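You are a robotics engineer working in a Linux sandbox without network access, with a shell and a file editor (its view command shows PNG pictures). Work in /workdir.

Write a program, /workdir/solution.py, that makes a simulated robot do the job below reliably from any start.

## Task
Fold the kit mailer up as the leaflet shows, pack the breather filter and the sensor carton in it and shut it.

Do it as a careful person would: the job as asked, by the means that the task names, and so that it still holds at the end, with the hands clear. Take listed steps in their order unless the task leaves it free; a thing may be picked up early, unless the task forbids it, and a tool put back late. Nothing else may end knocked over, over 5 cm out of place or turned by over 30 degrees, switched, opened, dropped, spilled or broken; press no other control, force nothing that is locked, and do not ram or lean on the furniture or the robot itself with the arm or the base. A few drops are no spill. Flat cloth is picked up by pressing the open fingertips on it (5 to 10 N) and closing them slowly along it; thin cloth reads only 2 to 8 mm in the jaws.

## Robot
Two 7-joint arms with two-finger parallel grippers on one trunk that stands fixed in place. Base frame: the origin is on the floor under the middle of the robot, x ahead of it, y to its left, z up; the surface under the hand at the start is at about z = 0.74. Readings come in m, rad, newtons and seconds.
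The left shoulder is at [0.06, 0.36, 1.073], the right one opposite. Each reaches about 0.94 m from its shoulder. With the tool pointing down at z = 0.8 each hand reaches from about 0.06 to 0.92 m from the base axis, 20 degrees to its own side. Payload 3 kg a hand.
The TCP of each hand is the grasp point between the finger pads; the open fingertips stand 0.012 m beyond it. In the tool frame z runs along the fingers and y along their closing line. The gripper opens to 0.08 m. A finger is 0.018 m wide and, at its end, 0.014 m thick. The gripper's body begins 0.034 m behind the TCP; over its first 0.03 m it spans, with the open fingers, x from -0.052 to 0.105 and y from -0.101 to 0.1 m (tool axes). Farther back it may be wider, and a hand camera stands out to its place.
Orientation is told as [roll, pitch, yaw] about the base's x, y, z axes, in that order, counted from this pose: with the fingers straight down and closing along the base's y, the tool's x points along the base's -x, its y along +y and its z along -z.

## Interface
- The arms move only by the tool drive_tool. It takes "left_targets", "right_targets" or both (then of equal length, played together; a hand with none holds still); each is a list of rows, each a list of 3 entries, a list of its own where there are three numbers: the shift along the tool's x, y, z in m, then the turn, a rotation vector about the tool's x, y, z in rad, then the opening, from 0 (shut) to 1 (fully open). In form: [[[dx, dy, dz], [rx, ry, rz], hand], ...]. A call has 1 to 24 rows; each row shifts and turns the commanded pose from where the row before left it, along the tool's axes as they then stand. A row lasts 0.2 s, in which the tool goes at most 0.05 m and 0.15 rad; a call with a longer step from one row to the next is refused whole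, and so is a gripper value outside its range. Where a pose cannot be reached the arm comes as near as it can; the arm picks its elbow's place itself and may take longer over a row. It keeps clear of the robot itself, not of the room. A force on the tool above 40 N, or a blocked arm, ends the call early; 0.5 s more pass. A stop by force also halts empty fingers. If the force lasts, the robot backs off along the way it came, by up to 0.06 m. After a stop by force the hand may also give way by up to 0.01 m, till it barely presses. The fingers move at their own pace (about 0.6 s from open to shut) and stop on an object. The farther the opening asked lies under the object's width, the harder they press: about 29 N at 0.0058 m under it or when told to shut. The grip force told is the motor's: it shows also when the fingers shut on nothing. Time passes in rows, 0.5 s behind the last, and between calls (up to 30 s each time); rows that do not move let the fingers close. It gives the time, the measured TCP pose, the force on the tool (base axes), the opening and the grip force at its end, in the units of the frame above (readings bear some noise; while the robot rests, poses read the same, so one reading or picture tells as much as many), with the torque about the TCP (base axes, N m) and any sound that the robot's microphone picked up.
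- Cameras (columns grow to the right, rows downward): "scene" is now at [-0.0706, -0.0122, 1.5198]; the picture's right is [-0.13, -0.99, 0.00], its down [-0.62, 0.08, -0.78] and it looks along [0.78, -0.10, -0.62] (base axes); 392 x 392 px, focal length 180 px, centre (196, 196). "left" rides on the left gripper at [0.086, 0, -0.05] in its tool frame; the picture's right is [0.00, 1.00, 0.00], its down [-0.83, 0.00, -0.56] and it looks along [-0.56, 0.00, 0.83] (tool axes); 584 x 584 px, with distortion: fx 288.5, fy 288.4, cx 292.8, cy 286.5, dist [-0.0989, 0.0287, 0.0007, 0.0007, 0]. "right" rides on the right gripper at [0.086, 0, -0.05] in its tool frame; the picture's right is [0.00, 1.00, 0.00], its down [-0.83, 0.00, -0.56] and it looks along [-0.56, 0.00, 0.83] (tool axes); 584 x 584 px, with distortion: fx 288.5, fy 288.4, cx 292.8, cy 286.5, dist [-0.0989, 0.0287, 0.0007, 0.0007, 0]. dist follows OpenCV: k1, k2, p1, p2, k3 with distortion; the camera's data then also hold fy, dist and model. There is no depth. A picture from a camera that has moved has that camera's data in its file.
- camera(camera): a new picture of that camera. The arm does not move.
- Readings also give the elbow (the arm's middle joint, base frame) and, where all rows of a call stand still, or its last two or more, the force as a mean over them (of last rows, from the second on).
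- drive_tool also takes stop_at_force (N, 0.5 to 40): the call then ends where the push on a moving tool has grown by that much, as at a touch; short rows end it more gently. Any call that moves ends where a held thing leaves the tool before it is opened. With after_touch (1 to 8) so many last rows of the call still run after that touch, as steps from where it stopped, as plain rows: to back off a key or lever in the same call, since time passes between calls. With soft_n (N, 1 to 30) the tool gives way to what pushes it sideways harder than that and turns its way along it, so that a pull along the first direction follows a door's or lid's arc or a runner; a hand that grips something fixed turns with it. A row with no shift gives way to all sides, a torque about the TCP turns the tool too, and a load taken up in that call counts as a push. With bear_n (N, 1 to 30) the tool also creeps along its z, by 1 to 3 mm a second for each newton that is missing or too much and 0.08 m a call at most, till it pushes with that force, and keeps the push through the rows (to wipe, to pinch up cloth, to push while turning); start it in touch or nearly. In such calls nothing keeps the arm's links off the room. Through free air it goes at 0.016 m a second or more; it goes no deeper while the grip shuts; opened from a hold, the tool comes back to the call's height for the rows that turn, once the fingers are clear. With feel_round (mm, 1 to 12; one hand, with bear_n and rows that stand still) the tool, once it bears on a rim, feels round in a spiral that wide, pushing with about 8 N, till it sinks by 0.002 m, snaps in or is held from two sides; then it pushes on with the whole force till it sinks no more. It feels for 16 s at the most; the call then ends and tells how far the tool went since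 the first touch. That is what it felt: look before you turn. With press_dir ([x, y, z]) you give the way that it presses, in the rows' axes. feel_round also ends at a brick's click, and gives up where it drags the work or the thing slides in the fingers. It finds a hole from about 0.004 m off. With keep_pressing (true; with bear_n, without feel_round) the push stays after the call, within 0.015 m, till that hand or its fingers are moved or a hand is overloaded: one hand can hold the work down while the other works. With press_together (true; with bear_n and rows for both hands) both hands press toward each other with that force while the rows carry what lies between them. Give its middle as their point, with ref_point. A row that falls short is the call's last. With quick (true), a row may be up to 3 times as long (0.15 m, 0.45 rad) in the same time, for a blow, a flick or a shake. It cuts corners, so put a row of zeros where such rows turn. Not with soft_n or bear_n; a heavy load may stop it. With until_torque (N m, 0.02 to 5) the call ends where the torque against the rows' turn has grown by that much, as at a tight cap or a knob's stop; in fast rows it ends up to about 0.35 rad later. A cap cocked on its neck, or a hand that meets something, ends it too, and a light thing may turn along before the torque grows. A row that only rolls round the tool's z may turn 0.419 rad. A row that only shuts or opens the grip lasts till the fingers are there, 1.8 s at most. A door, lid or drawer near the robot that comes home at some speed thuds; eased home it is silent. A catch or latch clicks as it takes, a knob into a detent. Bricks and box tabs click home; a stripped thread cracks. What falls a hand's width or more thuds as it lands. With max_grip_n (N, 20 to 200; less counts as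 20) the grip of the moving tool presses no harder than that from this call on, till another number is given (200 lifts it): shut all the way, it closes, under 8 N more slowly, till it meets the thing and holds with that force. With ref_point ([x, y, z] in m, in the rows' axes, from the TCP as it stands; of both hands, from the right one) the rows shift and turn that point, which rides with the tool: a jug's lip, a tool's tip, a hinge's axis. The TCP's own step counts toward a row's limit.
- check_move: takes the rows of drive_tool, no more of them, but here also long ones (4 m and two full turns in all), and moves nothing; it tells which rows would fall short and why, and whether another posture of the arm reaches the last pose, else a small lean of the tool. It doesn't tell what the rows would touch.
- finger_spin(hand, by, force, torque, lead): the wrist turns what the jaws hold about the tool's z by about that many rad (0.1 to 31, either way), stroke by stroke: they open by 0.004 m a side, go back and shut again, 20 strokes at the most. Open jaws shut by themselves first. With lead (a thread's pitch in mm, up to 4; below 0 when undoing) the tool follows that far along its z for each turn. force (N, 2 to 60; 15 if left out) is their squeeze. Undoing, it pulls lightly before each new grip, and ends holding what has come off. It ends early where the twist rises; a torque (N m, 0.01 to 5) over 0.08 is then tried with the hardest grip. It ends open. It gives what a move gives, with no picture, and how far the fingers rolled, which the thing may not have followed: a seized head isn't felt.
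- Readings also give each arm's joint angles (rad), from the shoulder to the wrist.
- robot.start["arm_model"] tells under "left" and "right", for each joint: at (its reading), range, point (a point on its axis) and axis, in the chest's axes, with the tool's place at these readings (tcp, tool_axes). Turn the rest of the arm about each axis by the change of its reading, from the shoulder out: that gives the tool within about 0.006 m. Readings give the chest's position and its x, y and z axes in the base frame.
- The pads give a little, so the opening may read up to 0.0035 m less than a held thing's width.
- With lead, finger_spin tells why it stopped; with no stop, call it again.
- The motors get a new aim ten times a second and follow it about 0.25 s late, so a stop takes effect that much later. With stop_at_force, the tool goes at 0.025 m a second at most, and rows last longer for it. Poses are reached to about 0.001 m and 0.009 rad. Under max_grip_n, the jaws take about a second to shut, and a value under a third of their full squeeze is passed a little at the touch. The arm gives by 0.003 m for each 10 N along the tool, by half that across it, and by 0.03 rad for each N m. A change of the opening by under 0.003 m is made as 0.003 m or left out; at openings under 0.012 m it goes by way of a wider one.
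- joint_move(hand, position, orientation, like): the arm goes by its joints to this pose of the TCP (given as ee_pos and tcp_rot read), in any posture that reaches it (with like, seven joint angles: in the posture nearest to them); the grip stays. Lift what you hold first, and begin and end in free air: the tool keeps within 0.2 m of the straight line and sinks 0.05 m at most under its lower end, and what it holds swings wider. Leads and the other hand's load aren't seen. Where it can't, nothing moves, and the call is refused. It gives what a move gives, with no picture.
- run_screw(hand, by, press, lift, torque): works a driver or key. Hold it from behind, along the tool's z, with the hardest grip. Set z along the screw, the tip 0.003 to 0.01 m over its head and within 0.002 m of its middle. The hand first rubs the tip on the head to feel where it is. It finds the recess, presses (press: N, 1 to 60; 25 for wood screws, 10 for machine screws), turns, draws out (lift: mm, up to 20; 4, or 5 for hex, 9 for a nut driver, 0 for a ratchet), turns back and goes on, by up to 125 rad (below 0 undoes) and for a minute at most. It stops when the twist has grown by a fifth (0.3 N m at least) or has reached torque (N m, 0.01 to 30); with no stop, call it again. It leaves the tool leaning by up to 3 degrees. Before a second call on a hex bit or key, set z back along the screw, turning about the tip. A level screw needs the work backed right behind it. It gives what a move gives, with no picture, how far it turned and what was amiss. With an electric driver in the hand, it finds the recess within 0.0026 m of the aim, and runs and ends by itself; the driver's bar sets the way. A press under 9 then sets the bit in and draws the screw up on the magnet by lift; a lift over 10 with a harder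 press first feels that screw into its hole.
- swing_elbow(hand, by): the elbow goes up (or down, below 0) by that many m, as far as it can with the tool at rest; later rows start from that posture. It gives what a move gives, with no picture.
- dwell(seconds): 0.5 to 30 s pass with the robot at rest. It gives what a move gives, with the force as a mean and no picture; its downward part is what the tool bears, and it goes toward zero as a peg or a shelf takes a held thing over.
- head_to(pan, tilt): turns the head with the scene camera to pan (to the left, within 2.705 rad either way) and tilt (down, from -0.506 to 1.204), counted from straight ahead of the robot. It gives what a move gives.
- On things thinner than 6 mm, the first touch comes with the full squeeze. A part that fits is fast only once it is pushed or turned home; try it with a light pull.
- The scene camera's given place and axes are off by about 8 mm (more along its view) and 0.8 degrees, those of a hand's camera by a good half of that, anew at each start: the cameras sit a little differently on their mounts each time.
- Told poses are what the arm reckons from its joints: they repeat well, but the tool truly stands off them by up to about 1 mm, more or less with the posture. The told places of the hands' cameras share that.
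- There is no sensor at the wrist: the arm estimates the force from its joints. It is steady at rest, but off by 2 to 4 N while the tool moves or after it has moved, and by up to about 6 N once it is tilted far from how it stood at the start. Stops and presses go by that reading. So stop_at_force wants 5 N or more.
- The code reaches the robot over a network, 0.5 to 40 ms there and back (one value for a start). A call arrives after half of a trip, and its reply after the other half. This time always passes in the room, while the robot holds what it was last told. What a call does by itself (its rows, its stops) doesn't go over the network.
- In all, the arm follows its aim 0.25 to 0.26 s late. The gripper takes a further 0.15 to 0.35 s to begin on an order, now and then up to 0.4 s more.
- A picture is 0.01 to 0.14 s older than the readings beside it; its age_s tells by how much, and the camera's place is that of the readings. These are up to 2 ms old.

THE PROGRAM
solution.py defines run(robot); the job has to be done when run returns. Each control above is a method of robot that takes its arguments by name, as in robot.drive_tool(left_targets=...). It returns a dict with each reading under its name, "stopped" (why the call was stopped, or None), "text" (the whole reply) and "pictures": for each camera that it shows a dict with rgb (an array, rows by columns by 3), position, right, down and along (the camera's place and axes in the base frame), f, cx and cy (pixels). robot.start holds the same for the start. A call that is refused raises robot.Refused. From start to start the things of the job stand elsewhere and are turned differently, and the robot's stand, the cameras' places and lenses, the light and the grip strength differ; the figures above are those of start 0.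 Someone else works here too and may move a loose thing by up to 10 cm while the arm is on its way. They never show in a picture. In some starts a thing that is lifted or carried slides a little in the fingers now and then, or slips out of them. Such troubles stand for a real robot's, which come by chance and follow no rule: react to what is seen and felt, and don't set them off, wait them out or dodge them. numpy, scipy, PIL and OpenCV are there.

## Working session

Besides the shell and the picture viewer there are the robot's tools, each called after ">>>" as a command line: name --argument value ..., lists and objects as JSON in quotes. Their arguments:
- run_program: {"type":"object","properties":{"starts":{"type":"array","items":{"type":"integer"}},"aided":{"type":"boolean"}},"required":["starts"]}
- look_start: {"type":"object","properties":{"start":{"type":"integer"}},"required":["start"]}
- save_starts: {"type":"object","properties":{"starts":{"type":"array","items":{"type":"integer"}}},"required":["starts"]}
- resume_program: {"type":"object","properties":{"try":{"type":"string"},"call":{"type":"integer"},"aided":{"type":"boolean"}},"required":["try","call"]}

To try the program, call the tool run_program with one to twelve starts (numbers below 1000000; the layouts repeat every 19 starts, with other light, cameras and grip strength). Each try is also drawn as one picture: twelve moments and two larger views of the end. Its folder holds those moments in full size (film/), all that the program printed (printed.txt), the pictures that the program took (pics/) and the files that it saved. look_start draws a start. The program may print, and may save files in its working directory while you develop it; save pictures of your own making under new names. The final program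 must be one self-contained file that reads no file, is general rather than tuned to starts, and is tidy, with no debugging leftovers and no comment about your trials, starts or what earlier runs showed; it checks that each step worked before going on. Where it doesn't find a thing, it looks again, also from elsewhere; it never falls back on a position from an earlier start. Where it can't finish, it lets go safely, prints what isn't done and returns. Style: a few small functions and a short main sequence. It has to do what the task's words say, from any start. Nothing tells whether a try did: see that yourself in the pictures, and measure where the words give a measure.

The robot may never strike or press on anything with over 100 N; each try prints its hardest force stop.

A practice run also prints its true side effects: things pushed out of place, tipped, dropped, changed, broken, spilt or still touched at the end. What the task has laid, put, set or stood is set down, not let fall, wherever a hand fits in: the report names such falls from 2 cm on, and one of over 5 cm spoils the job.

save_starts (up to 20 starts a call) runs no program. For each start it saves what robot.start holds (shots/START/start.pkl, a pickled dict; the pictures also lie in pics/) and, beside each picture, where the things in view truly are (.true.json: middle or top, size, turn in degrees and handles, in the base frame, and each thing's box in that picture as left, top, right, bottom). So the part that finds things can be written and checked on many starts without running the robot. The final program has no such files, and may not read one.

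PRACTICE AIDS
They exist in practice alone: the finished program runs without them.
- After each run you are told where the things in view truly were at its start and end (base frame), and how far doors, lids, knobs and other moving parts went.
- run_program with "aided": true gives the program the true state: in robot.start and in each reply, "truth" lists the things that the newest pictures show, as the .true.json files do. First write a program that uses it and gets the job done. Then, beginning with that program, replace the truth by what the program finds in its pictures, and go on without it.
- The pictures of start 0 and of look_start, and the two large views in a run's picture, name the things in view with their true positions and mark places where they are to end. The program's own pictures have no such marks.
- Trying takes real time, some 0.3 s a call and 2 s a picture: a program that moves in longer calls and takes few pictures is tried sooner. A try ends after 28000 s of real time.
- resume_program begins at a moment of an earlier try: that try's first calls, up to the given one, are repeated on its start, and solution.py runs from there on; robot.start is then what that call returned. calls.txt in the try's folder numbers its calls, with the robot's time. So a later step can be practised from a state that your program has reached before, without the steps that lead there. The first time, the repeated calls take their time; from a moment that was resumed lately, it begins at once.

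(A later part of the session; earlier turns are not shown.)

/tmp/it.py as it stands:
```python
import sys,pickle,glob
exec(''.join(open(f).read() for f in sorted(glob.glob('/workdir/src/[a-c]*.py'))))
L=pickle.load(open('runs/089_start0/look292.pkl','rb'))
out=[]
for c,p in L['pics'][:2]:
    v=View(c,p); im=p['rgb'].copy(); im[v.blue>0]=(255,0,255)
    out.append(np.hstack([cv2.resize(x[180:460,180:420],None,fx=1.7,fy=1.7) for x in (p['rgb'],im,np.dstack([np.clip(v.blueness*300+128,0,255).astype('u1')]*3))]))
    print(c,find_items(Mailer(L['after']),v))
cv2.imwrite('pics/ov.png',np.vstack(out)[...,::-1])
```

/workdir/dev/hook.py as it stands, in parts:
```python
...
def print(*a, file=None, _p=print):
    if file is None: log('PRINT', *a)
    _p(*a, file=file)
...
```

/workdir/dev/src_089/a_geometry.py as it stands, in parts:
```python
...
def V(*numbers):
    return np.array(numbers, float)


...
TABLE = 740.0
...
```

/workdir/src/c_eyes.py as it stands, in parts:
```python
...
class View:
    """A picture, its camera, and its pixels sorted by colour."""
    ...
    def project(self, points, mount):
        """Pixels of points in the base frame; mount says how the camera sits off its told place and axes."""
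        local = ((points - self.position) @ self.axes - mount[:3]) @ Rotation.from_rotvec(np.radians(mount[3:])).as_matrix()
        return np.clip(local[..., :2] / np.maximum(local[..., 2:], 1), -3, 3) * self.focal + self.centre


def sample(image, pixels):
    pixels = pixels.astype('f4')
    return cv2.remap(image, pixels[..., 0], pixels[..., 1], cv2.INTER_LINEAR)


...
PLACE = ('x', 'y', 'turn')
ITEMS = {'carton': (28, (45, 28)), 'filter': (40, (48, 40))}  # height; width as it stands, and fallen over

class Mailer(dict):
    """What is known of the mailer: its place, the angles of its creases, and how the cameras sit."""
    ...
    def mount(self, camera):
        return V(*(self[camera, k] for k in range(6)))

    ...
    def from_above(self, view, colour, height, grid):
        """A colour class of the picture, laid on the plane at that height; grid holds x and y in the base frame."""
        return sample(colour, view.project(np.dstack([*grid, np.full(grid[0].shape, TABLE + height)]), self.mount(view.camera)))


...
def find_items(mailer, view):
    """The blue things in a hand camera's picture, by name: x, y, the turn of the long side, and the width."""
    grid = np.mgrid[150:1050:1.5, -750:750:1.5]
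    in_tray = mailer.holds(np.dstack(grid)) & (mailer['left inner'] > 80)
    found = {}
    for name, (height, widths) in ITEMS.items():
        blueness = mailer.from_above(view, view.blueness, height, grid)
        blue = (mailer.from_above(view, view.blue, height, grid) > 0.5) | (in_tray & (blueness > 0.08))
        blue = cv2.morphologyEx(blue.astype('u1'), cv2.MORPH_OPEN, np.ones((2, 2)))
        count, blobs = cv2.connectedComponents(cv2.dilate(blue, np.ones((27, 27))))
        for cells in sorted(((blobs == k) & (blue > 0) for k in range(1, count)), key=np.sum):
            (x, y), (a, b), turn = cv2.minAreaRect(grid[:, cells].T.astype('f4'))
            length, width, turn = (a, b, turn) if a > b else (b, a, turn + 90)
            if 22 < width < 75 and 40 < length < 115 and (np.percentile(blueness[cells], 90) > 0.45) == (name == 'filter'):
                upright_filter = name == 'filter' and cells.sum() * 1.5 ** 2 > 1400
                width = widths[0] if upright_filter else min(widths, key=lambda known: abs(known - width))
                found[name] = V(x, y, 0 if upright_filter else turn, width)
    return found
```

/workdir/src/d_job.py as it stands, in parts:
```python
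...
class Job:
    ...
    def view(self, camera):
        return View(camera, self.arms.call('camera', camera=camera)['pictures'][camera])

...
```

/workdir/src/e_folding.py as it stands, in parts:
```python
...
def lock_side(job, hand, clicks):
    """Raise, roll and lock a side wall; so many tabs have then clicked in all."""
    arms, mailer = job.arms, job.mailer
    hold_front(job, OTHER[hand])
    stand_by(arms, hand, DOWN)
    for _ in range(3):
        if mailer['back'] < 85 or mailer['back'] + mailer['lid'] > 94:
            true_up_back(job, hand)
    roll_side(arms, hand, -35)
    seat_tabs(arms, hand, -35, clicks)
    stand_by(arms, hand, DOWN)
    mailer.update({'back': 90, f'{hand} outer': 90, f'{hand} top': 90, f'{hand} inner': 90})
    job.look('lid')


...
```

>>> resume_program --try "085_start0" --call 194 --aided true

```text
start 0: the program ran to its end; ended at 622 s after 134 calls; force stops 0; side effects: none; picture: runs/090_start0/film.png
truly, at the start (base frame, m): kit mailer middle [0.53, 0.05, 0.741], turned -93.0 degrees; breather filter middle [0.686, 0.25, 0.76], turned 163.0 degrees; kit mailer inside top [0.534, 0.05, 0.743], turned -93.0 degrees; sensor carton middle [0.662, -0.178, 0.754], turned 0.0 degrees; kit mailer right back ear middle [0.62, -0.089, 0.741], turned to 0.0 degrees (shut 90.0, open 0.0); kit mailer right inner wall middle [0.519, -0.159, 0.741], turned to 0.0 degrees (shut 90.0, open 0.0); kit mailer right wall top middle [0.521, -0.124, 0.741], turned to 0.0 degrees (shut 90.0, open 0.0); kit mailer right lid wing middle [0.72, -0.08, 0.741], turned to 0.0 degrees (shut 90.0, open 0.0); kit mailer right outer wall middle [0.523, -0.09, 0.741], turned to 0.0 degrees (shut 90.0, open 0.0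); kit mailer left front ear middle [0.44, 0.19, 0.741], turned to -0.0 degrees (shut 90.0, open 0.0); kit mailer left outer wall middle [0.537, 0.19, 0.741], turned to 0.0 degrees (shut 90.0, open 0.0); kit mailer left wall top middle [0.538, 0.225, 0.741], turned to 0.0 degrees (shut 90.0, open 0.0); kit mailer left inner wall middle [0.54, 0.259, 0.741], turned to 0.0 degrees (shut 90.0, open 0.0); kit mailer back wall middle [0.628, 0.045, 0.741], turned to -0.0 degrees (shut 90.0, open 0.0); kit mailer right front ear middle [0.426, -0.08, 0.741], turned to -0.0 degrees (shut 90.0, open 0.0); kit mailer lid middle [0.724, 0.041, 0.741], turned to -0.0 degrees (shut 90.0, open 0.0)
truly, at the end (base frame, m): kit mailer middle [0.524, 0.015, 0.741], turned -90.0 degrees; breather filter middle [0.524, 0.06, 0.763], turned 164.0 degrees; kit mailer inside top [0.528, 0.015, 0.743], turned -90.0 degrees; sensor carton middle [0.525, -0.028, 0.757], turned 0.0 degrees; kit mailer tuck flap middle [0.596, 0.015, 0.962], turned to 1.3 degrees (shut 90.0, open 0.0); kit mailer left lid wing middle [0.594, 0.136, 0.871], turned to -0.7 degrees (shut 90.0, open 0.0); kit mailer right lid wing middle [0.594, -0.106, 0.871], turned to -0.6 degrees (shut 90.0, open 0.0); kit mailer lid middle [0.594, 0.015, 0.869], turned to -1.4 degrees (shut 90.0, open 0.0); kit mailer left wall top middle [0.524, 0.12, 0.805], turned to 88.9 degrees (shut 90.0, open 0.0); kit mailer right wall top middle [0.524, -0.09, 0.805], turned to 89.1 degrees (shut 90.0, open 0.0); kit mailer left outer wall middle [0.524, 0.123, 0.773], turned to 89.6 degrees (shut 90.0, open 0.0); kit mailer left back ear middle [0.561, 0.12, 0.772], turned to 89.6 degrees (shut 90.0, open 0.0); kit mailer left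 inner wall middle [0.524, 0.116, 0.774], turned to 90.5 degrees (shut 90.0, open 0.0); kit mailer right outer wall middle [0.524, -0.094, 0.773], turned to 89.6 degrees (shut 90.0, open 0.0); kit mailer right back ear middle [0.561, -0.09, 0.772], turned to 89.6 degrees (shut 90.0, open 0.0); kit mailer right inner wall middle [0.524, -0.086, 0.774], turned to 90.2 degrees (shut 90.0, open 0.0)
truly, parts that move: kit mailer right back ear turns from 90 (shut) to 0 (open) degrees: 0 at the start, 0 to 93.5 on the way, 89.6 at the end; kit mailer right inner wall turns from 90 (shut) to 0 (open) degrees: 0 at the start, 0 to 106.8 on the way, 90.2 at the end; kit mailer right wall top turns from 90 (shut) to 0 (open) degrees: 0 at the start, -0.2 to 93 on the way, 89.1 at the end; kit mailer right lid wing turns from 90 (shut) to 0 (open) degrees: 0 at the start, -0.7 to 0.1 on the way, -0.6 at the end; kit mailer right outer wall turns from 90 (shut) to 0 (open) degrees: 0 at the start, 0 to 90.5 on the way, 89.6 at the end; kit mailer left front ear turns from 90 (shut) to 0 (open) degrees: -0 at the start, -0 to 90 on the way, 89.6 at the end; kit mailer left outer wall turns from 90 (shut) to 0 (open) degrees: 0 at the start, 0 to 90.4 on the way, 89.6 at the end; kit mailer left wall top turns from 90 (shut) to 0 (open) degrees: 0 at the start, 0 to 99.3 on the way, 88.9 at the end
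pack the filter: the filter is not seen in the mailer
```

```bash
cd /workdir; ./lg 1 150 | grep -v "views_from\|stand_by\|home:\|let_go"
```

```text
runs/090_start0
== 8 lock the right side wall call 194 t=366
  196 true_up_back:904 r[  29. -105.   43.] F[-0.  1.  1.]
  197 true_up_back:905 rbe=90 r[  29. -106.   42.] F[-1.  1. -0.] w3/29
  198 true_up_back:906 back=82 r[  23. -106.   38.] F[ 0. -2.  9.] w3/30
  199 true_up_back:908 back=72 lid=-14 r[  26. -105.   43.] F[-3. -7. 30.] w3/29 NEAR r.link/flap -26 NEAR r.body/rw -13 NEAR r.link/lid -30 NEAR r.li
  200 true_up_back:909 back=92 lid=-4 @[529.2  15.    1. ] r[  20. -104.   28.] F[-2.  2.  5.] w3/28
  202 true_up_back:911 r[  19. -105.   30.] F[-2.  2.  1.] w3/29
  203 true_up_back:912 rbe=84 back=87 r[  21. -106.   30.] F[-0.  1.  0.]
  204 true_up_back:913 r[   0. -105.  100.] F[ 0. -1. -1.]
  208 LOOK [526.3  13.7  -0.1] err [-0.5 -0.1 -0.1] back=85(86) lid=-0(-2) n=340 2s
  209 true_up_back:904 r[  23. -106.   36.] F[-1.  1.  1.]
  210 true_up_back:905 rbe=90 r[  23. -105.   36.] F[-1.  2.  0.] w3/29
  211 true_up_back:906 r[  23. -105.   37.] F[1. 2. 8.] w3/29
  212 true_up_back:909 back=92 r[  19. -105.   31.] F[-5.  3. 10.] w3/29
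  214 true_up_back:911 r[  19. -105.   31.] F[-3.  4. -1.] w3/28
  215 true_up_back:912 rbe=84 back=87 r[  19. -105.   31.] F[-0.  2. -1.]
  216 true_up_back:913 r[   1. -106.  101.] F[-0.  1.  0.]
  220 LOOK [526.7  13.6  -0.1] err [-0.1 -0.2 -0.1] back=85(86) lid=-0(-2) n=329 2s
  221 true_up_back:904 r[  24. -106.   37.] F[-0.  1.  1.]
  222 true_up_back:905 rbe=90 r[  23. -105.   37.] F[-1.  2.  1.] w3/29
  223 true_up_back:906 r[  23. -105.   37.] F[1. 1. 8.] w3/29
  224 true_up_back:909 back=92 r[  19. -105.   30.] F[-5.  1. 12.] w3/29
  226 true_up_back:911 r[  20. -105.   31.] F[-3.  2.  2.] w3/30
  227 true_up_back:912 rbe=84 back=87 r[  21. -106.   31.] F[-0. -1. -0.]
  228 true_up_back:913 r[   1. -106.  100.] F[-0.  1. -0.]
  232 LOOK [526.4  13.6   0. ] err [-0.4 -0.2  0. ] back=85(86) lid=0(-2) n=335 2s
  233 roll_side:938 r[ -36. -269.   13.] F[-1.  1.  1.]
  234 roll_side:939 back=83 front=82 r[ -36. -269.    1.] F[-1.  0.  1.] l[-68.  60.  59.] F[-0. -0. -1.] w3/29
  235 roll_side:940 r[ -36. -253.    1.] F[-0. -3.  1.]
  236 roll_side:941 ri=3 rt=4 ro=5 front=90 r[ -36. -251.    5.] F[-0. -4. -0.] l[-68.  61.  39.] F[-2.  4.  9.] w3/29
  237 roll_side:942 rbe=86 ri=7 rt=8 ro=74 r[ -36. -139.  105.] F[-1. -1.  3.]
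  238 roll_side:943 rbe=91 ri=10 rt=12 ro=90 r[ -35. -104.  108.] F[-0. -3.  0.]
  239 roll_side:944 ri=6 rt=17 r[ -36. -132.  108.] F[-1.  2.  0.]
  240 roll_side:945 rbe=94 ri=13 rt=74 r[ -36. -102.   70.] F[-0.  0.  2.]
  241 roll_side:946 rbe=90 ri=46 rt=93 r[-36. -95.  30.] F[-1.  1.  3.]
  242 roll_side:947 ri=76 rt=89 back=86 rfe=90 r[ -36. -101.   26.] F[0. 7. 1.] w20/19
  243 seat_tabs:958 ri=107 rt=70 r[ -36. -105.   27.] F[-0.  4. -1.] w11/18
  244 seat_tabs:958 rt=76 r[ -36. -105.   26.] F[ 2.  4. -6.] w10/29
  245 ! seat_tabs:960 heard: click, click
  245 seat_tabs:960 ri=100 rt=80 r[ -35. -107.   26.] F[-3. -0.  9.] w11/29
  246 seat_tabs:961 r[ -36. -106.   26.] F[-0.  1.  0.]
  247 seat_tabs:963 ri=90 rt=89 r[ -35. -104.   20.] F[-5. -2. 16.]
  248 seat_tabs:964 r[ -36. -106.   24.] F[-1. -0. -0.]
  249 seat_tabs:965 r[ -36. -106.   94.] F[ 0.  0. -0.]
  253 LOOK [526.   14.   -0.1] err [0.6 0.3 0.3] lid=-4(-2) n=253 1s
== 9 lock the left side wall call 253 t=479
  254 take_hold:758 r[-78. -62.  43.] F[-0.  1.  1.]
  255 take_hold:759 r[-68. -61.  43.] F[-1. -0.  1.]
  256 take_hold:760 r[-68. -61.  43.] F[-1. -0.  1.] w3/29
  257 take_hold:761 r[-67. -61.  43.] F[-6. -3. 19.] w3/29
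  264 LOOK [525.6  15.4   0.3] err [ 0.2 -0.   0. ] back=87(88) lid=-0(-2) n=304 2s
  266 roll_side:938 l[-35. 267.  13.] F[-0. -1. -0.]
  267 roll_side:939 @[523.8  13.    0. ] l[-34. 267.   1.] F[ 0. -0. -1.] r[-68. -63.  59.] F[-1.  0. -1.] w3/29
  268 roll_side:940 l[-34. 252.   1.] F[0. 2. 0.]
  269 roll_side:941 lo=4 lt=4 li=4 l[-34. 250.   5.] F[-0.  6.  1.] r[-67. -63.  42.] F[-5. -7. 18.] w3/29
  270 roll_side:942 lo=75 lt=8 li=7 l[-34. 138. 106.] F[ 0.  1. -0.]
  271 roll_side:943 lo=90 lt=12 li=10 lbe=90 l[-35. 104. 109.] F[ 1.  2. -2.]
  272 roll_side:944 lt=16 li=7 l[-34. 131. 109.] F[-1. -0.  0.]
  273 roll_side:945 lt=73 li=12 l[-34. 100.  71.] F[-1. -1.  1.]
  274 roll_side:946 lt=99 li=37 l[-34.  93.  30.] F[-1. -1.  2.]
  275 roll_side:947 lt=91 li=73 @[525.6  15.6   0.3] l[-34. 100.  26.] F[ 1. -8.  0.] w20/24
  276 seat_tabs:958 lt=70 li=107 l[-34. 104.  27.] F[-0. -2. -3.] w11/21
  277 seat_tabs:958 li=110 l[-35. 105.  27.] F[ 0. -2. -4.] w10/28
  278 ! seat_tabs:960 heard: click, click
  278 seat_tabs:960 lt=80 li=101 l[-33. 106.  27.] F[-1.  1.  8.] w10/29
  279 seat_tabs:961 back=89 l[-33. 106.  27.] F[ 1. -0.  0.]
  280 seat_tabs:963 lt=89 li=91 l[-34. 103.  20.] F[-4. -0. 14.]
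  281 seat_tabs:964 l[-34. 104.  24.] F[-1. -1. -0.]
  282 seat_tabs:965 l[-35. 106.  94.] F[-0. -0. -0.]
  286 LOOK [527.   15.2   0.4] err [ 1.2 -0.6 -0.1] lid=-2(-2) n=254 1s
== 10 let go of the tray call 286 t=546
  297 LOOK [524.9  14.1   0.1] err [ 0.6  0.1 -0.2] lid=-2(-1) n=541 2s
== 11 pack the carton call 297 t=564
  299 items carton [ 588.8 -428.2  180.    45. ] err[0.8 1.8] 0 z14 filter [580.5 423.8   0.   48. ] err[-6.5 -6.2] 17 z20
  301 items carton [ 584.2 -426.8  180.    45. ] err[-3.8  3.2] 0 z14
  302 pick_up:576 r[ 589. -429.   18.] F[-0. -0.  1.]
  303 pick_up:578 r[ 589. -429.   18.] F[-0. -0.  1.] w44/10
  304 set_down:587 r[  0. -43.  29.] F[ 0. -1. -1.] w44/10
  305 set_down:587 r[  1. -43.  21.] F[ 0. -1.  1.] w44/10
  306 set_down:592 r[  1. -43.  21.] F[ 0. -1.  2.]
  307 set_down:593 r[  0. -43. 120.] F[ 0.  1. -1.]
  308 pack:623 r[ -40. -290.  151.] F[-0.  1. -0.]
  312 LOOK [524.9  13.4   0.1] err [ 0.6 -0.6 -0.1] lid=-2(-1) n=534 2s
  312 items carton [526.5 -32.2 180.   45. ] err[ 1.5 -3.2] 0 z17 filter [590.2 399.8   0.   48. ] err[  3.2 -30.2] 17 z20
== 12 pack the filter call 312 t=592
  314 items carton [ 161.2 -663.    90.    28. ] err[-363.8 -634. ] -90 z17 filter [589.1 430.1   0.   48. ] err[2.1 0.1] 17 z20
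  316 items filter [583.9 426.9   0.   48. ] err[-3.1 -3.1] 17 z20
  317 pick_up:576 l[590. 430.  18.] F[-1. -1. -0.]
  318 pick_up:578 l[590. 431.  18.] F[-2.  0.  0.] w48/18
  319 set_down:587 l[ 1. 45. 29.] F[-0. -1. -1.] w48/18
  320 set_down:587 l[ 2. 45. 21.] F[-1. -0.  2.] w48/18
  321 set_down:592 l[ 2. 45. 20.] F[-1. -1. -0.]
  322 set_down:593 l[  1.  45. 121.] F[-0.  0.  0.]
  323 pack:623 l[-39. 291. 150.] F[-0. -1. -0.]
  327 LOOK [525.   14.8   0.1] err [ 1.  -0.2  0.1] lid=-2(-1) n=545 2s
  327 items
PRINT pack the filter: the filter is not seen in the mailer
  327 WITHDRAW
```

```bash
cd /workdir; sed -i 's#089_start0/look292#090_start0/look327#' /tmp/it.py; python3 /tmp/it.py 2>&1 | tail -3
```

```text
left {}
right {}
```

View /workdir/pics/ov.png

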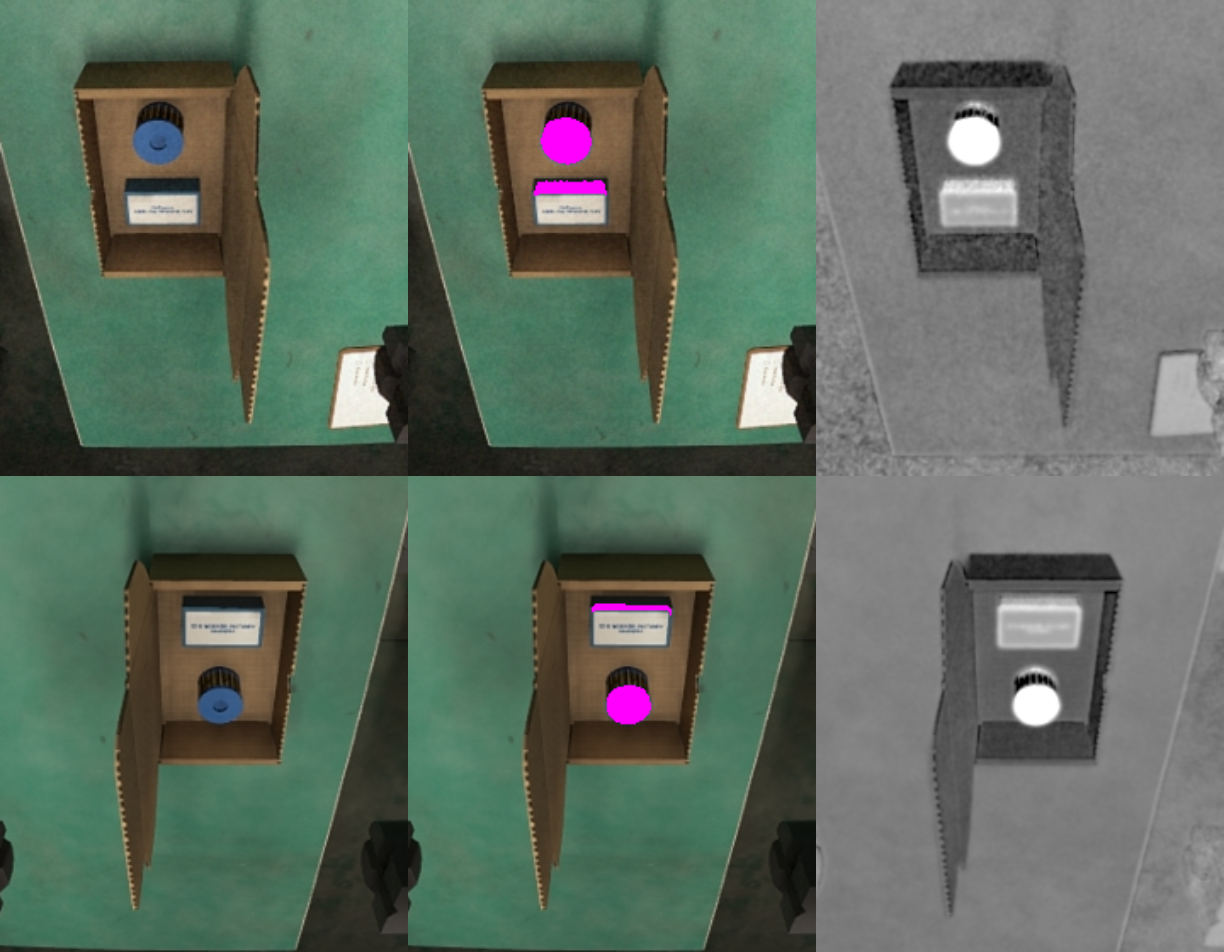

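```bash
cd /workdir; python3 - <<'EOF'
p='src/c_eyes.py'; s=open(p).read()
s=s.replace("""ITEMS = {'carton': (28, (45, 28)), 'filter': (40, (48, 40))}""","""ITEMS = {'filter': (40, (48, 40)), 'carton': (28, (45, 28))}""")
s=s.replace("""        blue = (mailer.from_above(view, view.blue, height, grid) > 0.5) | (in_tray & (blueness > 0.08))
""","""        blue = (mailer.from_above(view, view.blue, height, grid) > 0.5) | (in_tray & (blueness > 0.08))
        if name == 'filter':
            blue &= blueness > 0.42
        elif found:
            blue &= np.linalg.norm(np.dstack(grid) - found['filter'][:2], axis=2) > 48
""")
open(p,'w').write(s)
p='src/e_folding.py'; s=open(p).read()
s=s.replace("if mailer['back'] < 85 or","if mailer['back'] < 83 or")
open(p,'w').write(s)
EOF
python3 /tmp/it.py; cat > dev/ibench.py <<'EOF'
import sys,pickle,glob
exec(''.join(open(f).read() for f in sorted(glob.glob('/workdir/src/[a-c]*.py'))))
np.set_printoptions(suppress=True,precision=0)
for f in [f for a in sys.argv[1:] for f in sorted(glob.glob(f'/workdir/runs/{a}*/item*.pkl'))]:
    L=pickle.load(open(f,'rb')); v=View(*L['pic']); m=Mailer(L['mailer']); r=find_items(m,v); out=[]
    for k,t in L['items'].items():
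        px=v.project(V(t[0],t[1],TABLE+ITEMS[k][0]),m.mount(v.camera))
        if (px>40).all() and (px<[544,480]).all():
            b=sample(v.blueness,(px+np.mgrid[-30:30,-30:30].transpose(1,2,0)))
            out.append(f"{k[0]} d={np.linalg.norm(v.position[:2]-t[:2]):.0f} "+(f"{r[k][:2]-t[:2]} w{r[k][3]:.0f}" if k in r else 'MISS')+f' b{np.percentile(b,99):.2f}')
    print(f[14:].replace('_start','_')[:24],' | '.join(out))
EOF
python3 dev/ibench.py 064 072 090 | awk 'NF>2' | cut -c1-120
```

```text
left {'filter': array([525.75,  62.25,   0.  ,  48.  ]), 'carton': array([526.5       , -20.25000381,  -0.        ,  45.        ])}
right {'filter': array([525.  ,  62.25,   0.  ,  48.  ]), 'carton': array([525.75, -30.75, 180.  ,  45.  ])}
072_0/item011_left_408.p f d=279 [0. 0.] w48 b0.61 | c d=470 [-12.  29.] w45 b0.34
072_0/item011_left_594.p f d=155 [1. 2.] w48 b0.60 | c d=557 [ 0. 26.] w45 b0.34
072_0/item011_right_407. f d=449 [-1. -1.] w48 b0.61 | c d=265 [-5.  4.] w45 b0.33
072_0/item011_right_593. f d=517 [ 2. -2.] w48 b0.61 | c d=106 [0. 0.] w45 b0.35
072_0/item013_right_661. f d=429 [ 1. -3.] w48 b0.61 | c d=1 [2. 2.] w45 b0.36
072_0/item015_right_577. c d=84 [-4.  2.] w45 b0.30
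072_0/item024_left_683.p f d=21 [1. 0.] w48 b0.61 | c d=666 MISS b0.36
072_0/item026_left_602.p f d=84 [-3. -2.] w48 b0.85
072_10/item011_left_292. f d=465 [-3. -1.] w48 b0.59
072_10/item011_left_478. f d=277 [-2.  1.] w48 b0.59 | c d=649 [ 9. 42.] w45 b0.33
072_10/item011_right_292 f d=614 [-4. -5.] w48 b0.61 | c d=240 [-3.  8.] w45 b0.34
072_10/item011_right_478 f d=628 MISS b0.36 | c d=28 [1. 3.] w45 b0.30
072_10/item013_right_459 f d=650 MISS b0.53 | c d=4 [1. 3.] w45 b0.31
072_10/item015_right_401 c d=87 [0. 7.] w45 b0.36
072_10/item024_left_737. f d=11 [ 2. -0.] w48 b0.59 | c d=744 [12. 51.] w45 b0.34
072_10/item026_left_663. f d=84 [ 1. -0.] w48 b0.70
072_13/item011_left_430. f d=467 [-2. -2.] w48 b0.62 | c d=547 [-13.  14.] w45 b0.35
072_13/item011_left_617. f d=245 [-1.  0.] w48 b0.66 | c d=581 [-13.  39.] w45 b0.36
072_13/item011_right_431 c d=387 [-11.   5.] w45 b0.35
072_13/item011_right_617 f d=697 [-1. -6.] w48 b0.60 | c d=210 [-5. -1.] w45 b0.35
072_13/item013_right_715 f d=623 [-0. -6.] w48 b0.61 | c d=102 [-2.  0.] w45 b0.37
072_13/item015_right_723 c d=98 [-5.  4.] w45 b0.32
072_13/item024_left_759. f d=103 [-0.  0.] w48 b0.64
072_13/item026_left_761. f d=100 [-8. -3.] w48 b0.77
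072_7/item011_left_263.p f d=351 [-3.  0.] w48 b0.58
072_7/item011_left_450.p f d=172 [-2.  1.] w48 b0.57 | c d=631 [ 0. 37.] w45 b0.32
072_7/item011_right_264. f d=528 [-3. -3.] w48 b0.57 | c d=354 [-9.  7.] w45 b0.32
072_7/item011_right_451. f d=579 [-2. -4.] w48 b0.56 | c d=141 [-2.  1.] w45 b0.32
072_7/item013_right_588. f d=539 [-0. -6.] w48 b0.59 | c d=3 [0. 2.] w45 b0.32
072_7/item015_right_523. c d=88 [-2.  5.] w45 b0.30
072_7/item024_left_602.p f d=22 [-0. -0.] w48 b0.57 | c d=631 [ 3. 43.] w45 b0.34
072_7/item026_left_517.p f d=88 [-1.  1.] w48 b0.76
090_0/item299_right_590. c d=3 [1. 2.] w45 b0.35
090_0/item301_right_503. c d=85 [-4.  3.] w45 b0.31
090_0/item312_right_555. f d=692 [ 2. -6.] w48 b0.61 | c d=235 [ 2. -3.] w45 b0.32
090_0/item314_left_591.p f d=4 [1. 0.] w48 b0.62 | c d=463 [-364. -634.] w28 b0.32
090_0/item316_left_504.p f d=83 [-2. -2.] w48 b0.79
090_0/item327_left_554.p f d=231 [2. 2.] w48 b0.60 | c d=318 [2. 8.] w45 b0.54
```

```bash
cd /workdir && ls && wc -l src/*.py && cat mk2 && cat lg && cat dev/hook.py
```

```text
dev
lg
mk
mk2
pics
runs
shots
solution.py
src
start0
  130 src/a_geometry.py
  125 src/b_arms.py
  195 src/c_eyes.py
  182 src/d_job.py
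  418 src/e_folding.py
   62 src/f_main.py
 1112 total
#!/usr/bin/env python3
"""mk2 [final] [last=N] [retry] [from=RUN:step] [v=word,word]"""
import sys,glob,base64,pickle,ast
a=dict((x.split('=',1)+[True])[:2] for x in sys.argv[1:])
s=''.join(open(f).read() for f in sorted(glob.glob('/workdir/src/*.py')))
if 'final' not in a:
    state=None
    if 'from' in a:
        r,k=a['from'].split(':'); raw=open(glob.glob(f'/workdir/runs/{r}*/state{k}.pkl')[0],'rb').read(); state=base64.b64encode(raw).decode(); print('resume at call',pickle.loads(raw)['n'])
    s+=open('/workdir/dev/hook.py').read()+f"STATE={state!r}\nLAST={int(a.get('last',99))}\nRETRY={'retry' in a}\nCHUNK={a.get('chunk','').split(',')!r}\nVERBOSE=lambda step: any(w in step for w in {str(a.get('v','#')).split(',')!r})\n"
    if 'extra' in a: s+=open(a['extra']).read()
ast.parse(s); open('/workdir/solution.py','w').write(s)
#!/bin/bash
cd /workdir; for D in $(ls -d runs/* | tail -${1:-1}); do echo $D; cat $D/log.txt | cut -c1-${2:-220}; grep -A12 Traceback $D/printed.txt; done


# ================================================================ dev hook
import pickle, base64, inspect, time
np.set_printoptions(suppress=True, precision=1)
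def log(*a):
    with open('log.txt', 'a') as f: print(*a, file=f)
NAMES = {'front wall': 'front', 'back wall': 'back', 'lid': 'lid', 'tuck flap': 'flap'}
for _h in HANDS:
    NAMES.update({f'{_h} front ear': f'{_h} front ear', f'{_h} back ear': f'{_h} back ear', f'{_h} outer wall': f'{_h} outer', f'{_h} wall top': f'{_h} top', f'{_h} inner wall': f'{_h} inner', f'{_h} lid wing': f'{_h} wing'})
ab = lambda n: ''.join(w[0] for w in n.split()) if ' ' in n else n
class D: n = 0; A = {}; shown = {}; place = None; items = {}; pics = []; step = ''; told = V(0, 0, 0)
def digest(reply):
    T = reply.get('truth') or []
    if isinstance(T, dict): T = T['things']
    T = {t['name']: t for t in T}
    D.A.update({NAMES[n[11:]]: t['now'] for n, t in T.items() if 'now' in t and n[11:] in NAMES})
    for k, n in (('filter', 'breather filter'), ('carton', 'sensor carton')):
        if n in T: D.items[k] = V(*(V(*T[n]['centre']) * 1e3 - TABLE * UP), T[n]['yaw'], T[n]['tilt'])
    if 'kit mailer' in T:
        m = T['kit mailer']; th = m['yaw'] + 90; L = [((0, 0), m['centre'][:2])]
        for n, t in T.items():
            k = {'left outer wall': (0, 108.2), 'right outer wall': (0, -108.2), 'back wall': (66.4, 0), 'front wall': (-66.4, 0)}.get(n[11:])
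            if k: L.append((k, t['pivot'][:2]))
        A = np.array([a for a, _ in L], float); W = np.array([w for _, w in L]) * 1e3
        if len(L) > 2:
            a = A - A.mean(0); w = W - W.mean(0); th = bearing((a * w).sum(), (a[:, 0] * w[:, 1] - a[:, 1] * w[:, 0]).sum())
        D.place = V(*(W.mean(0) - rot('z', th)[:2, :2] @ A.mean(0)), th); D.tilt = m['tilt']
def dplace(a, b):
    d = a - b; d[2] = (d[2] + 180) % 360 - 180; return d
def caller():
    for f in inspect.stack()[2:]:
        if f.function not in ('move', 'move_both', 'drive', 'call', 'attempt', 'nudge', 'grip', 'pinch', 'wait', '_call', '_drive', '_chunked', '<listcomp>', '<dictcomp>', 'note'): return f'{f.function}:{f.lineno}'
_call0 = Arms.call
def _call(self, control, **kw):
    r = _call0(self, control, **kw); D.n += 1; digest(r)
    notes = [l for l in r['text'].split('\n') if re.match('heard|stopped|.* hand out of', l)]
    if notes: log(f'  {D.n} !', caller(), *[n[:150] for n in notes])
    if control == 'camera': D.pics.append((kw['camera'], r['pictures'][kw['camera']]))
    return r
Arms.call = _call
def _samples(poly):
    c = np.array(poly, np.float32); lo, hi = c.min(0), c.max(0)
    pts = [(x, y) for x in np.arange(lo[0], hi[0], 10) for y in np.arange(lo[1], hi[1], 10) if cv2.pointPolygonTest(c, (float(x), float(y)), False) >= 0]
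    for a, d in zip(c, np.roll(c, -1, 0)): pts += list(np.linspace(a, d, 2 + int(np.linalg.norm(d - a) / 5)))
    return np.c_[np.array(pts), np.full(len(pts), 1.5)]
SAMPLES = {n: _samples(v[3]) for n, v in PANELS.items()}
BOXES = {'body': ((0, 0, -73), (22, 102, 39)), 'link': ((0, 0, -160), (36, 36, 60)), 'cam': ((90, 0, -68), (17, 13, 17))}
_drive0 = Arms.drive
def _drive(self, paths, step, turn, **o):
    before = dict(self.aim); near = {}
    if D.place is not None and step > 14:
        names = list(SAMPLES); cloud = np.vstack([to_base(D.place, folded(n, SAMPLES[n], D.A)) for n in names]); owner = np.repeat(names, [len(SAMPLES[n]) for n in names])
        for h, path in paths.items():
            p0, R0, g = before[h]
            for p, R, g1 in path:
                g = g if g1 is None else g1
                rv = Rotation.from_matrix(R0.T @ R).as_rotvec(); m = 1 + int(max(np.linalg.norm(p - p0) / 20, np.linalg.norm(rv) / .15))
                for f in np.arange(1, m + 1) / m:
                    q = (cloud - p0 - f * (p - p0)) @ (R0 @ Rotation.from_rotvec(rv * f).as_matrix())
                    for part, (c, e) in BOXES.items():
                        d = np.abs(q - c) - e; d = np.linalg.norm(np.maximum(d, 0), axis=1) + np.minimum(d.max(1), 0) - 1.5; i = d.argmin()
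                        key = f'{h[0]}.{part}/{ab(owner[i])}'
                        if d[i] < near.get(key, 0): near[key] = d[i]
                p0, R0 = p, R
    out = _drive0(self, paths, step, turn, **o)
    ch = [f'{ab(n)}={a:.0f}' for n, a in D.A.items() if abs(a - D.shown.get(n, 0)) > 2.5]
    D.shown.update({n: a for n, a in D.A.items() if abs(a - D.shown.get(n, 0)) > 2.5})
    if D.place is not None and np.abs(dplace(D.place, D.told)).max() > 2:
        D.told = D.place; ch.append(f'@{D.place}' + (f' t{D.tilt}' if D.tilt > 1 else ''))
    F = [f'{h[0]}{from_base(self.place, self.measured(h)[0] + TIP * self.measured(h)[1][:, 2]).round()} F{self.force(h).round()}' + (f' w{self.width(h):.0f}/{self.reading[h + "_gripper_force"]:.0f}' if self.reading[h + '_gripper_force'] > 3 and self.width(h) > 1 else '') for h in paths]
    if ch or near or VERBOSE(D.step) or any(np.linalg.norm(self.force(h)) > 32 for h in paths):
        log(f'  {D.n}', caller(), *ch, *F, *[f'NEAR {k} {d:.0f}' for k, d in near.items()])
    return out
def _chunked(self, paths, step, turn, **o):
    n = len(next(iter(paths.values())))
    if not (CHUNK and caller().split(':')[0] in CHUNK and n > 3): return _drive(self, paths, step, turn, **o)
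    for k in range(0, n, 2):
        out = _drive(self, {h: p[k:k + 2] for h, p in paths.items()}, step, turn, **o)
        if out is not None: return out + k
Arms.drive = _chunked
_look0 = Job.look
def _look(self, *creases):
    t = time.process_time(); before = dict(self.mailer)
    try: return _look0(self, *creases)
    finally:
        m = self.mailer
        log(f'  {D.n} LOOK', m.place(), 'err', dplace(m.place(), D.place) if D.place is not None else '', *[f"{ab(c)}={m[c]:.0f}({D.A.get(c, np.nan):.0f})" for c in creases], f'n={D.inliers} {time.process_time() - t:.0f}s')
        pickle.dump(dict(before=before, after=dict(m), creases=creases, pics=D.pics[-3 + bool(self.holder):], A=dict(D.A), place=D.place, items=dict(D.items)), open(f'look{D.n:03d}.pkl', 'wb'))
Job.look = _look
_locate0 = Mailer.locate
def _locate(self, *a, **k):
    D.inliers = _locate0(self, *a, **k); return D.inliers
Mailer.locate = _locate
_items0 = find_items
def find_items(mailer, view):
    r = _items0(mailer, view)
    log(f'  {D.n} items', *[f'{k} {v} ' + (f'err{v[:2] - D.items[k][:2]} {(v[2] - D.items[k][3] + 90) % 180 - 90:.0f} z{D.items[k][2]:.0f}' if k in D.items else '') for k, v in r.items()])
    pickle.dump(dict(mailer=dict(mailer), pic=[p for p in D.pics[-6:] if np.allclose(V(*p[1]['position']) * 1e3, view.position)][-1], items=dict(D.items)), open(f'item{D.n:03d}_{view.camera}_{int(view.position[0])}.pkl', 'wb'))
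    return r
_withdraw0 = withdraw
def withdraw(job):
    log(f'  {D.n} WITHDRAW')
    if not RETRY and D.step != 'end':
        job.view('scene'); raise SystemExit
    _withdraw0(job)
def print(*a, file=None, _p=print):
    if file is None: log('PRINT', *a)
    _p(*a, file=file)
def run(robot):
    job = Job(robot); first = 0; digest(robot.start)
    if STATE:
        S = pickle.loads(base64.b64decode(STATE)); first = S['first']; D.n = S['n']; D.A = {**S['A'], **D.A}; D.shown = dict(D.A)
        job.mailer.update(S['mailer']); job.items, job.edge, job.holder = S['items'], S['edge'], S['holder']; job.arms.aim, job.arms.place, job.arms.clicks = S['aim'], S['place'], S.get('clicks', 0)
    try:
        for number in range(first, len(STEPS)):
            D.step = STEPS[number][0]
            log(f'== {number} {D.step} call {D.n} t={job.arms.reading["clock"]:.0f}', *([f'edge {job.edge} err', dplace(job.mailer.place(), D.place) if D.place is not None else job.mailer.place()] if number == 1 else []))
            pickle.dump(dict(first=number, n=D.n, A=D.A, mailer=dict(job.mailer), items=job.items, edge=job.edge, holder=job.holder, clicks=job.arms.clicks, aim=job.arms.aim, place=job.arms.place), open(f'state{number}.pkl', 'wb'))
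            if number == LAST: return
            if not perform(job, *STEPS[number]): log('GAVE UP'); return
        D.step = 'end'; withdraw(job); job.view('scene')
        log('DONE', job.arms.reading['clock'], {ab(k): round(v) for k, v in D.A.items()}, D.items)
    except SystemExit: pass
```

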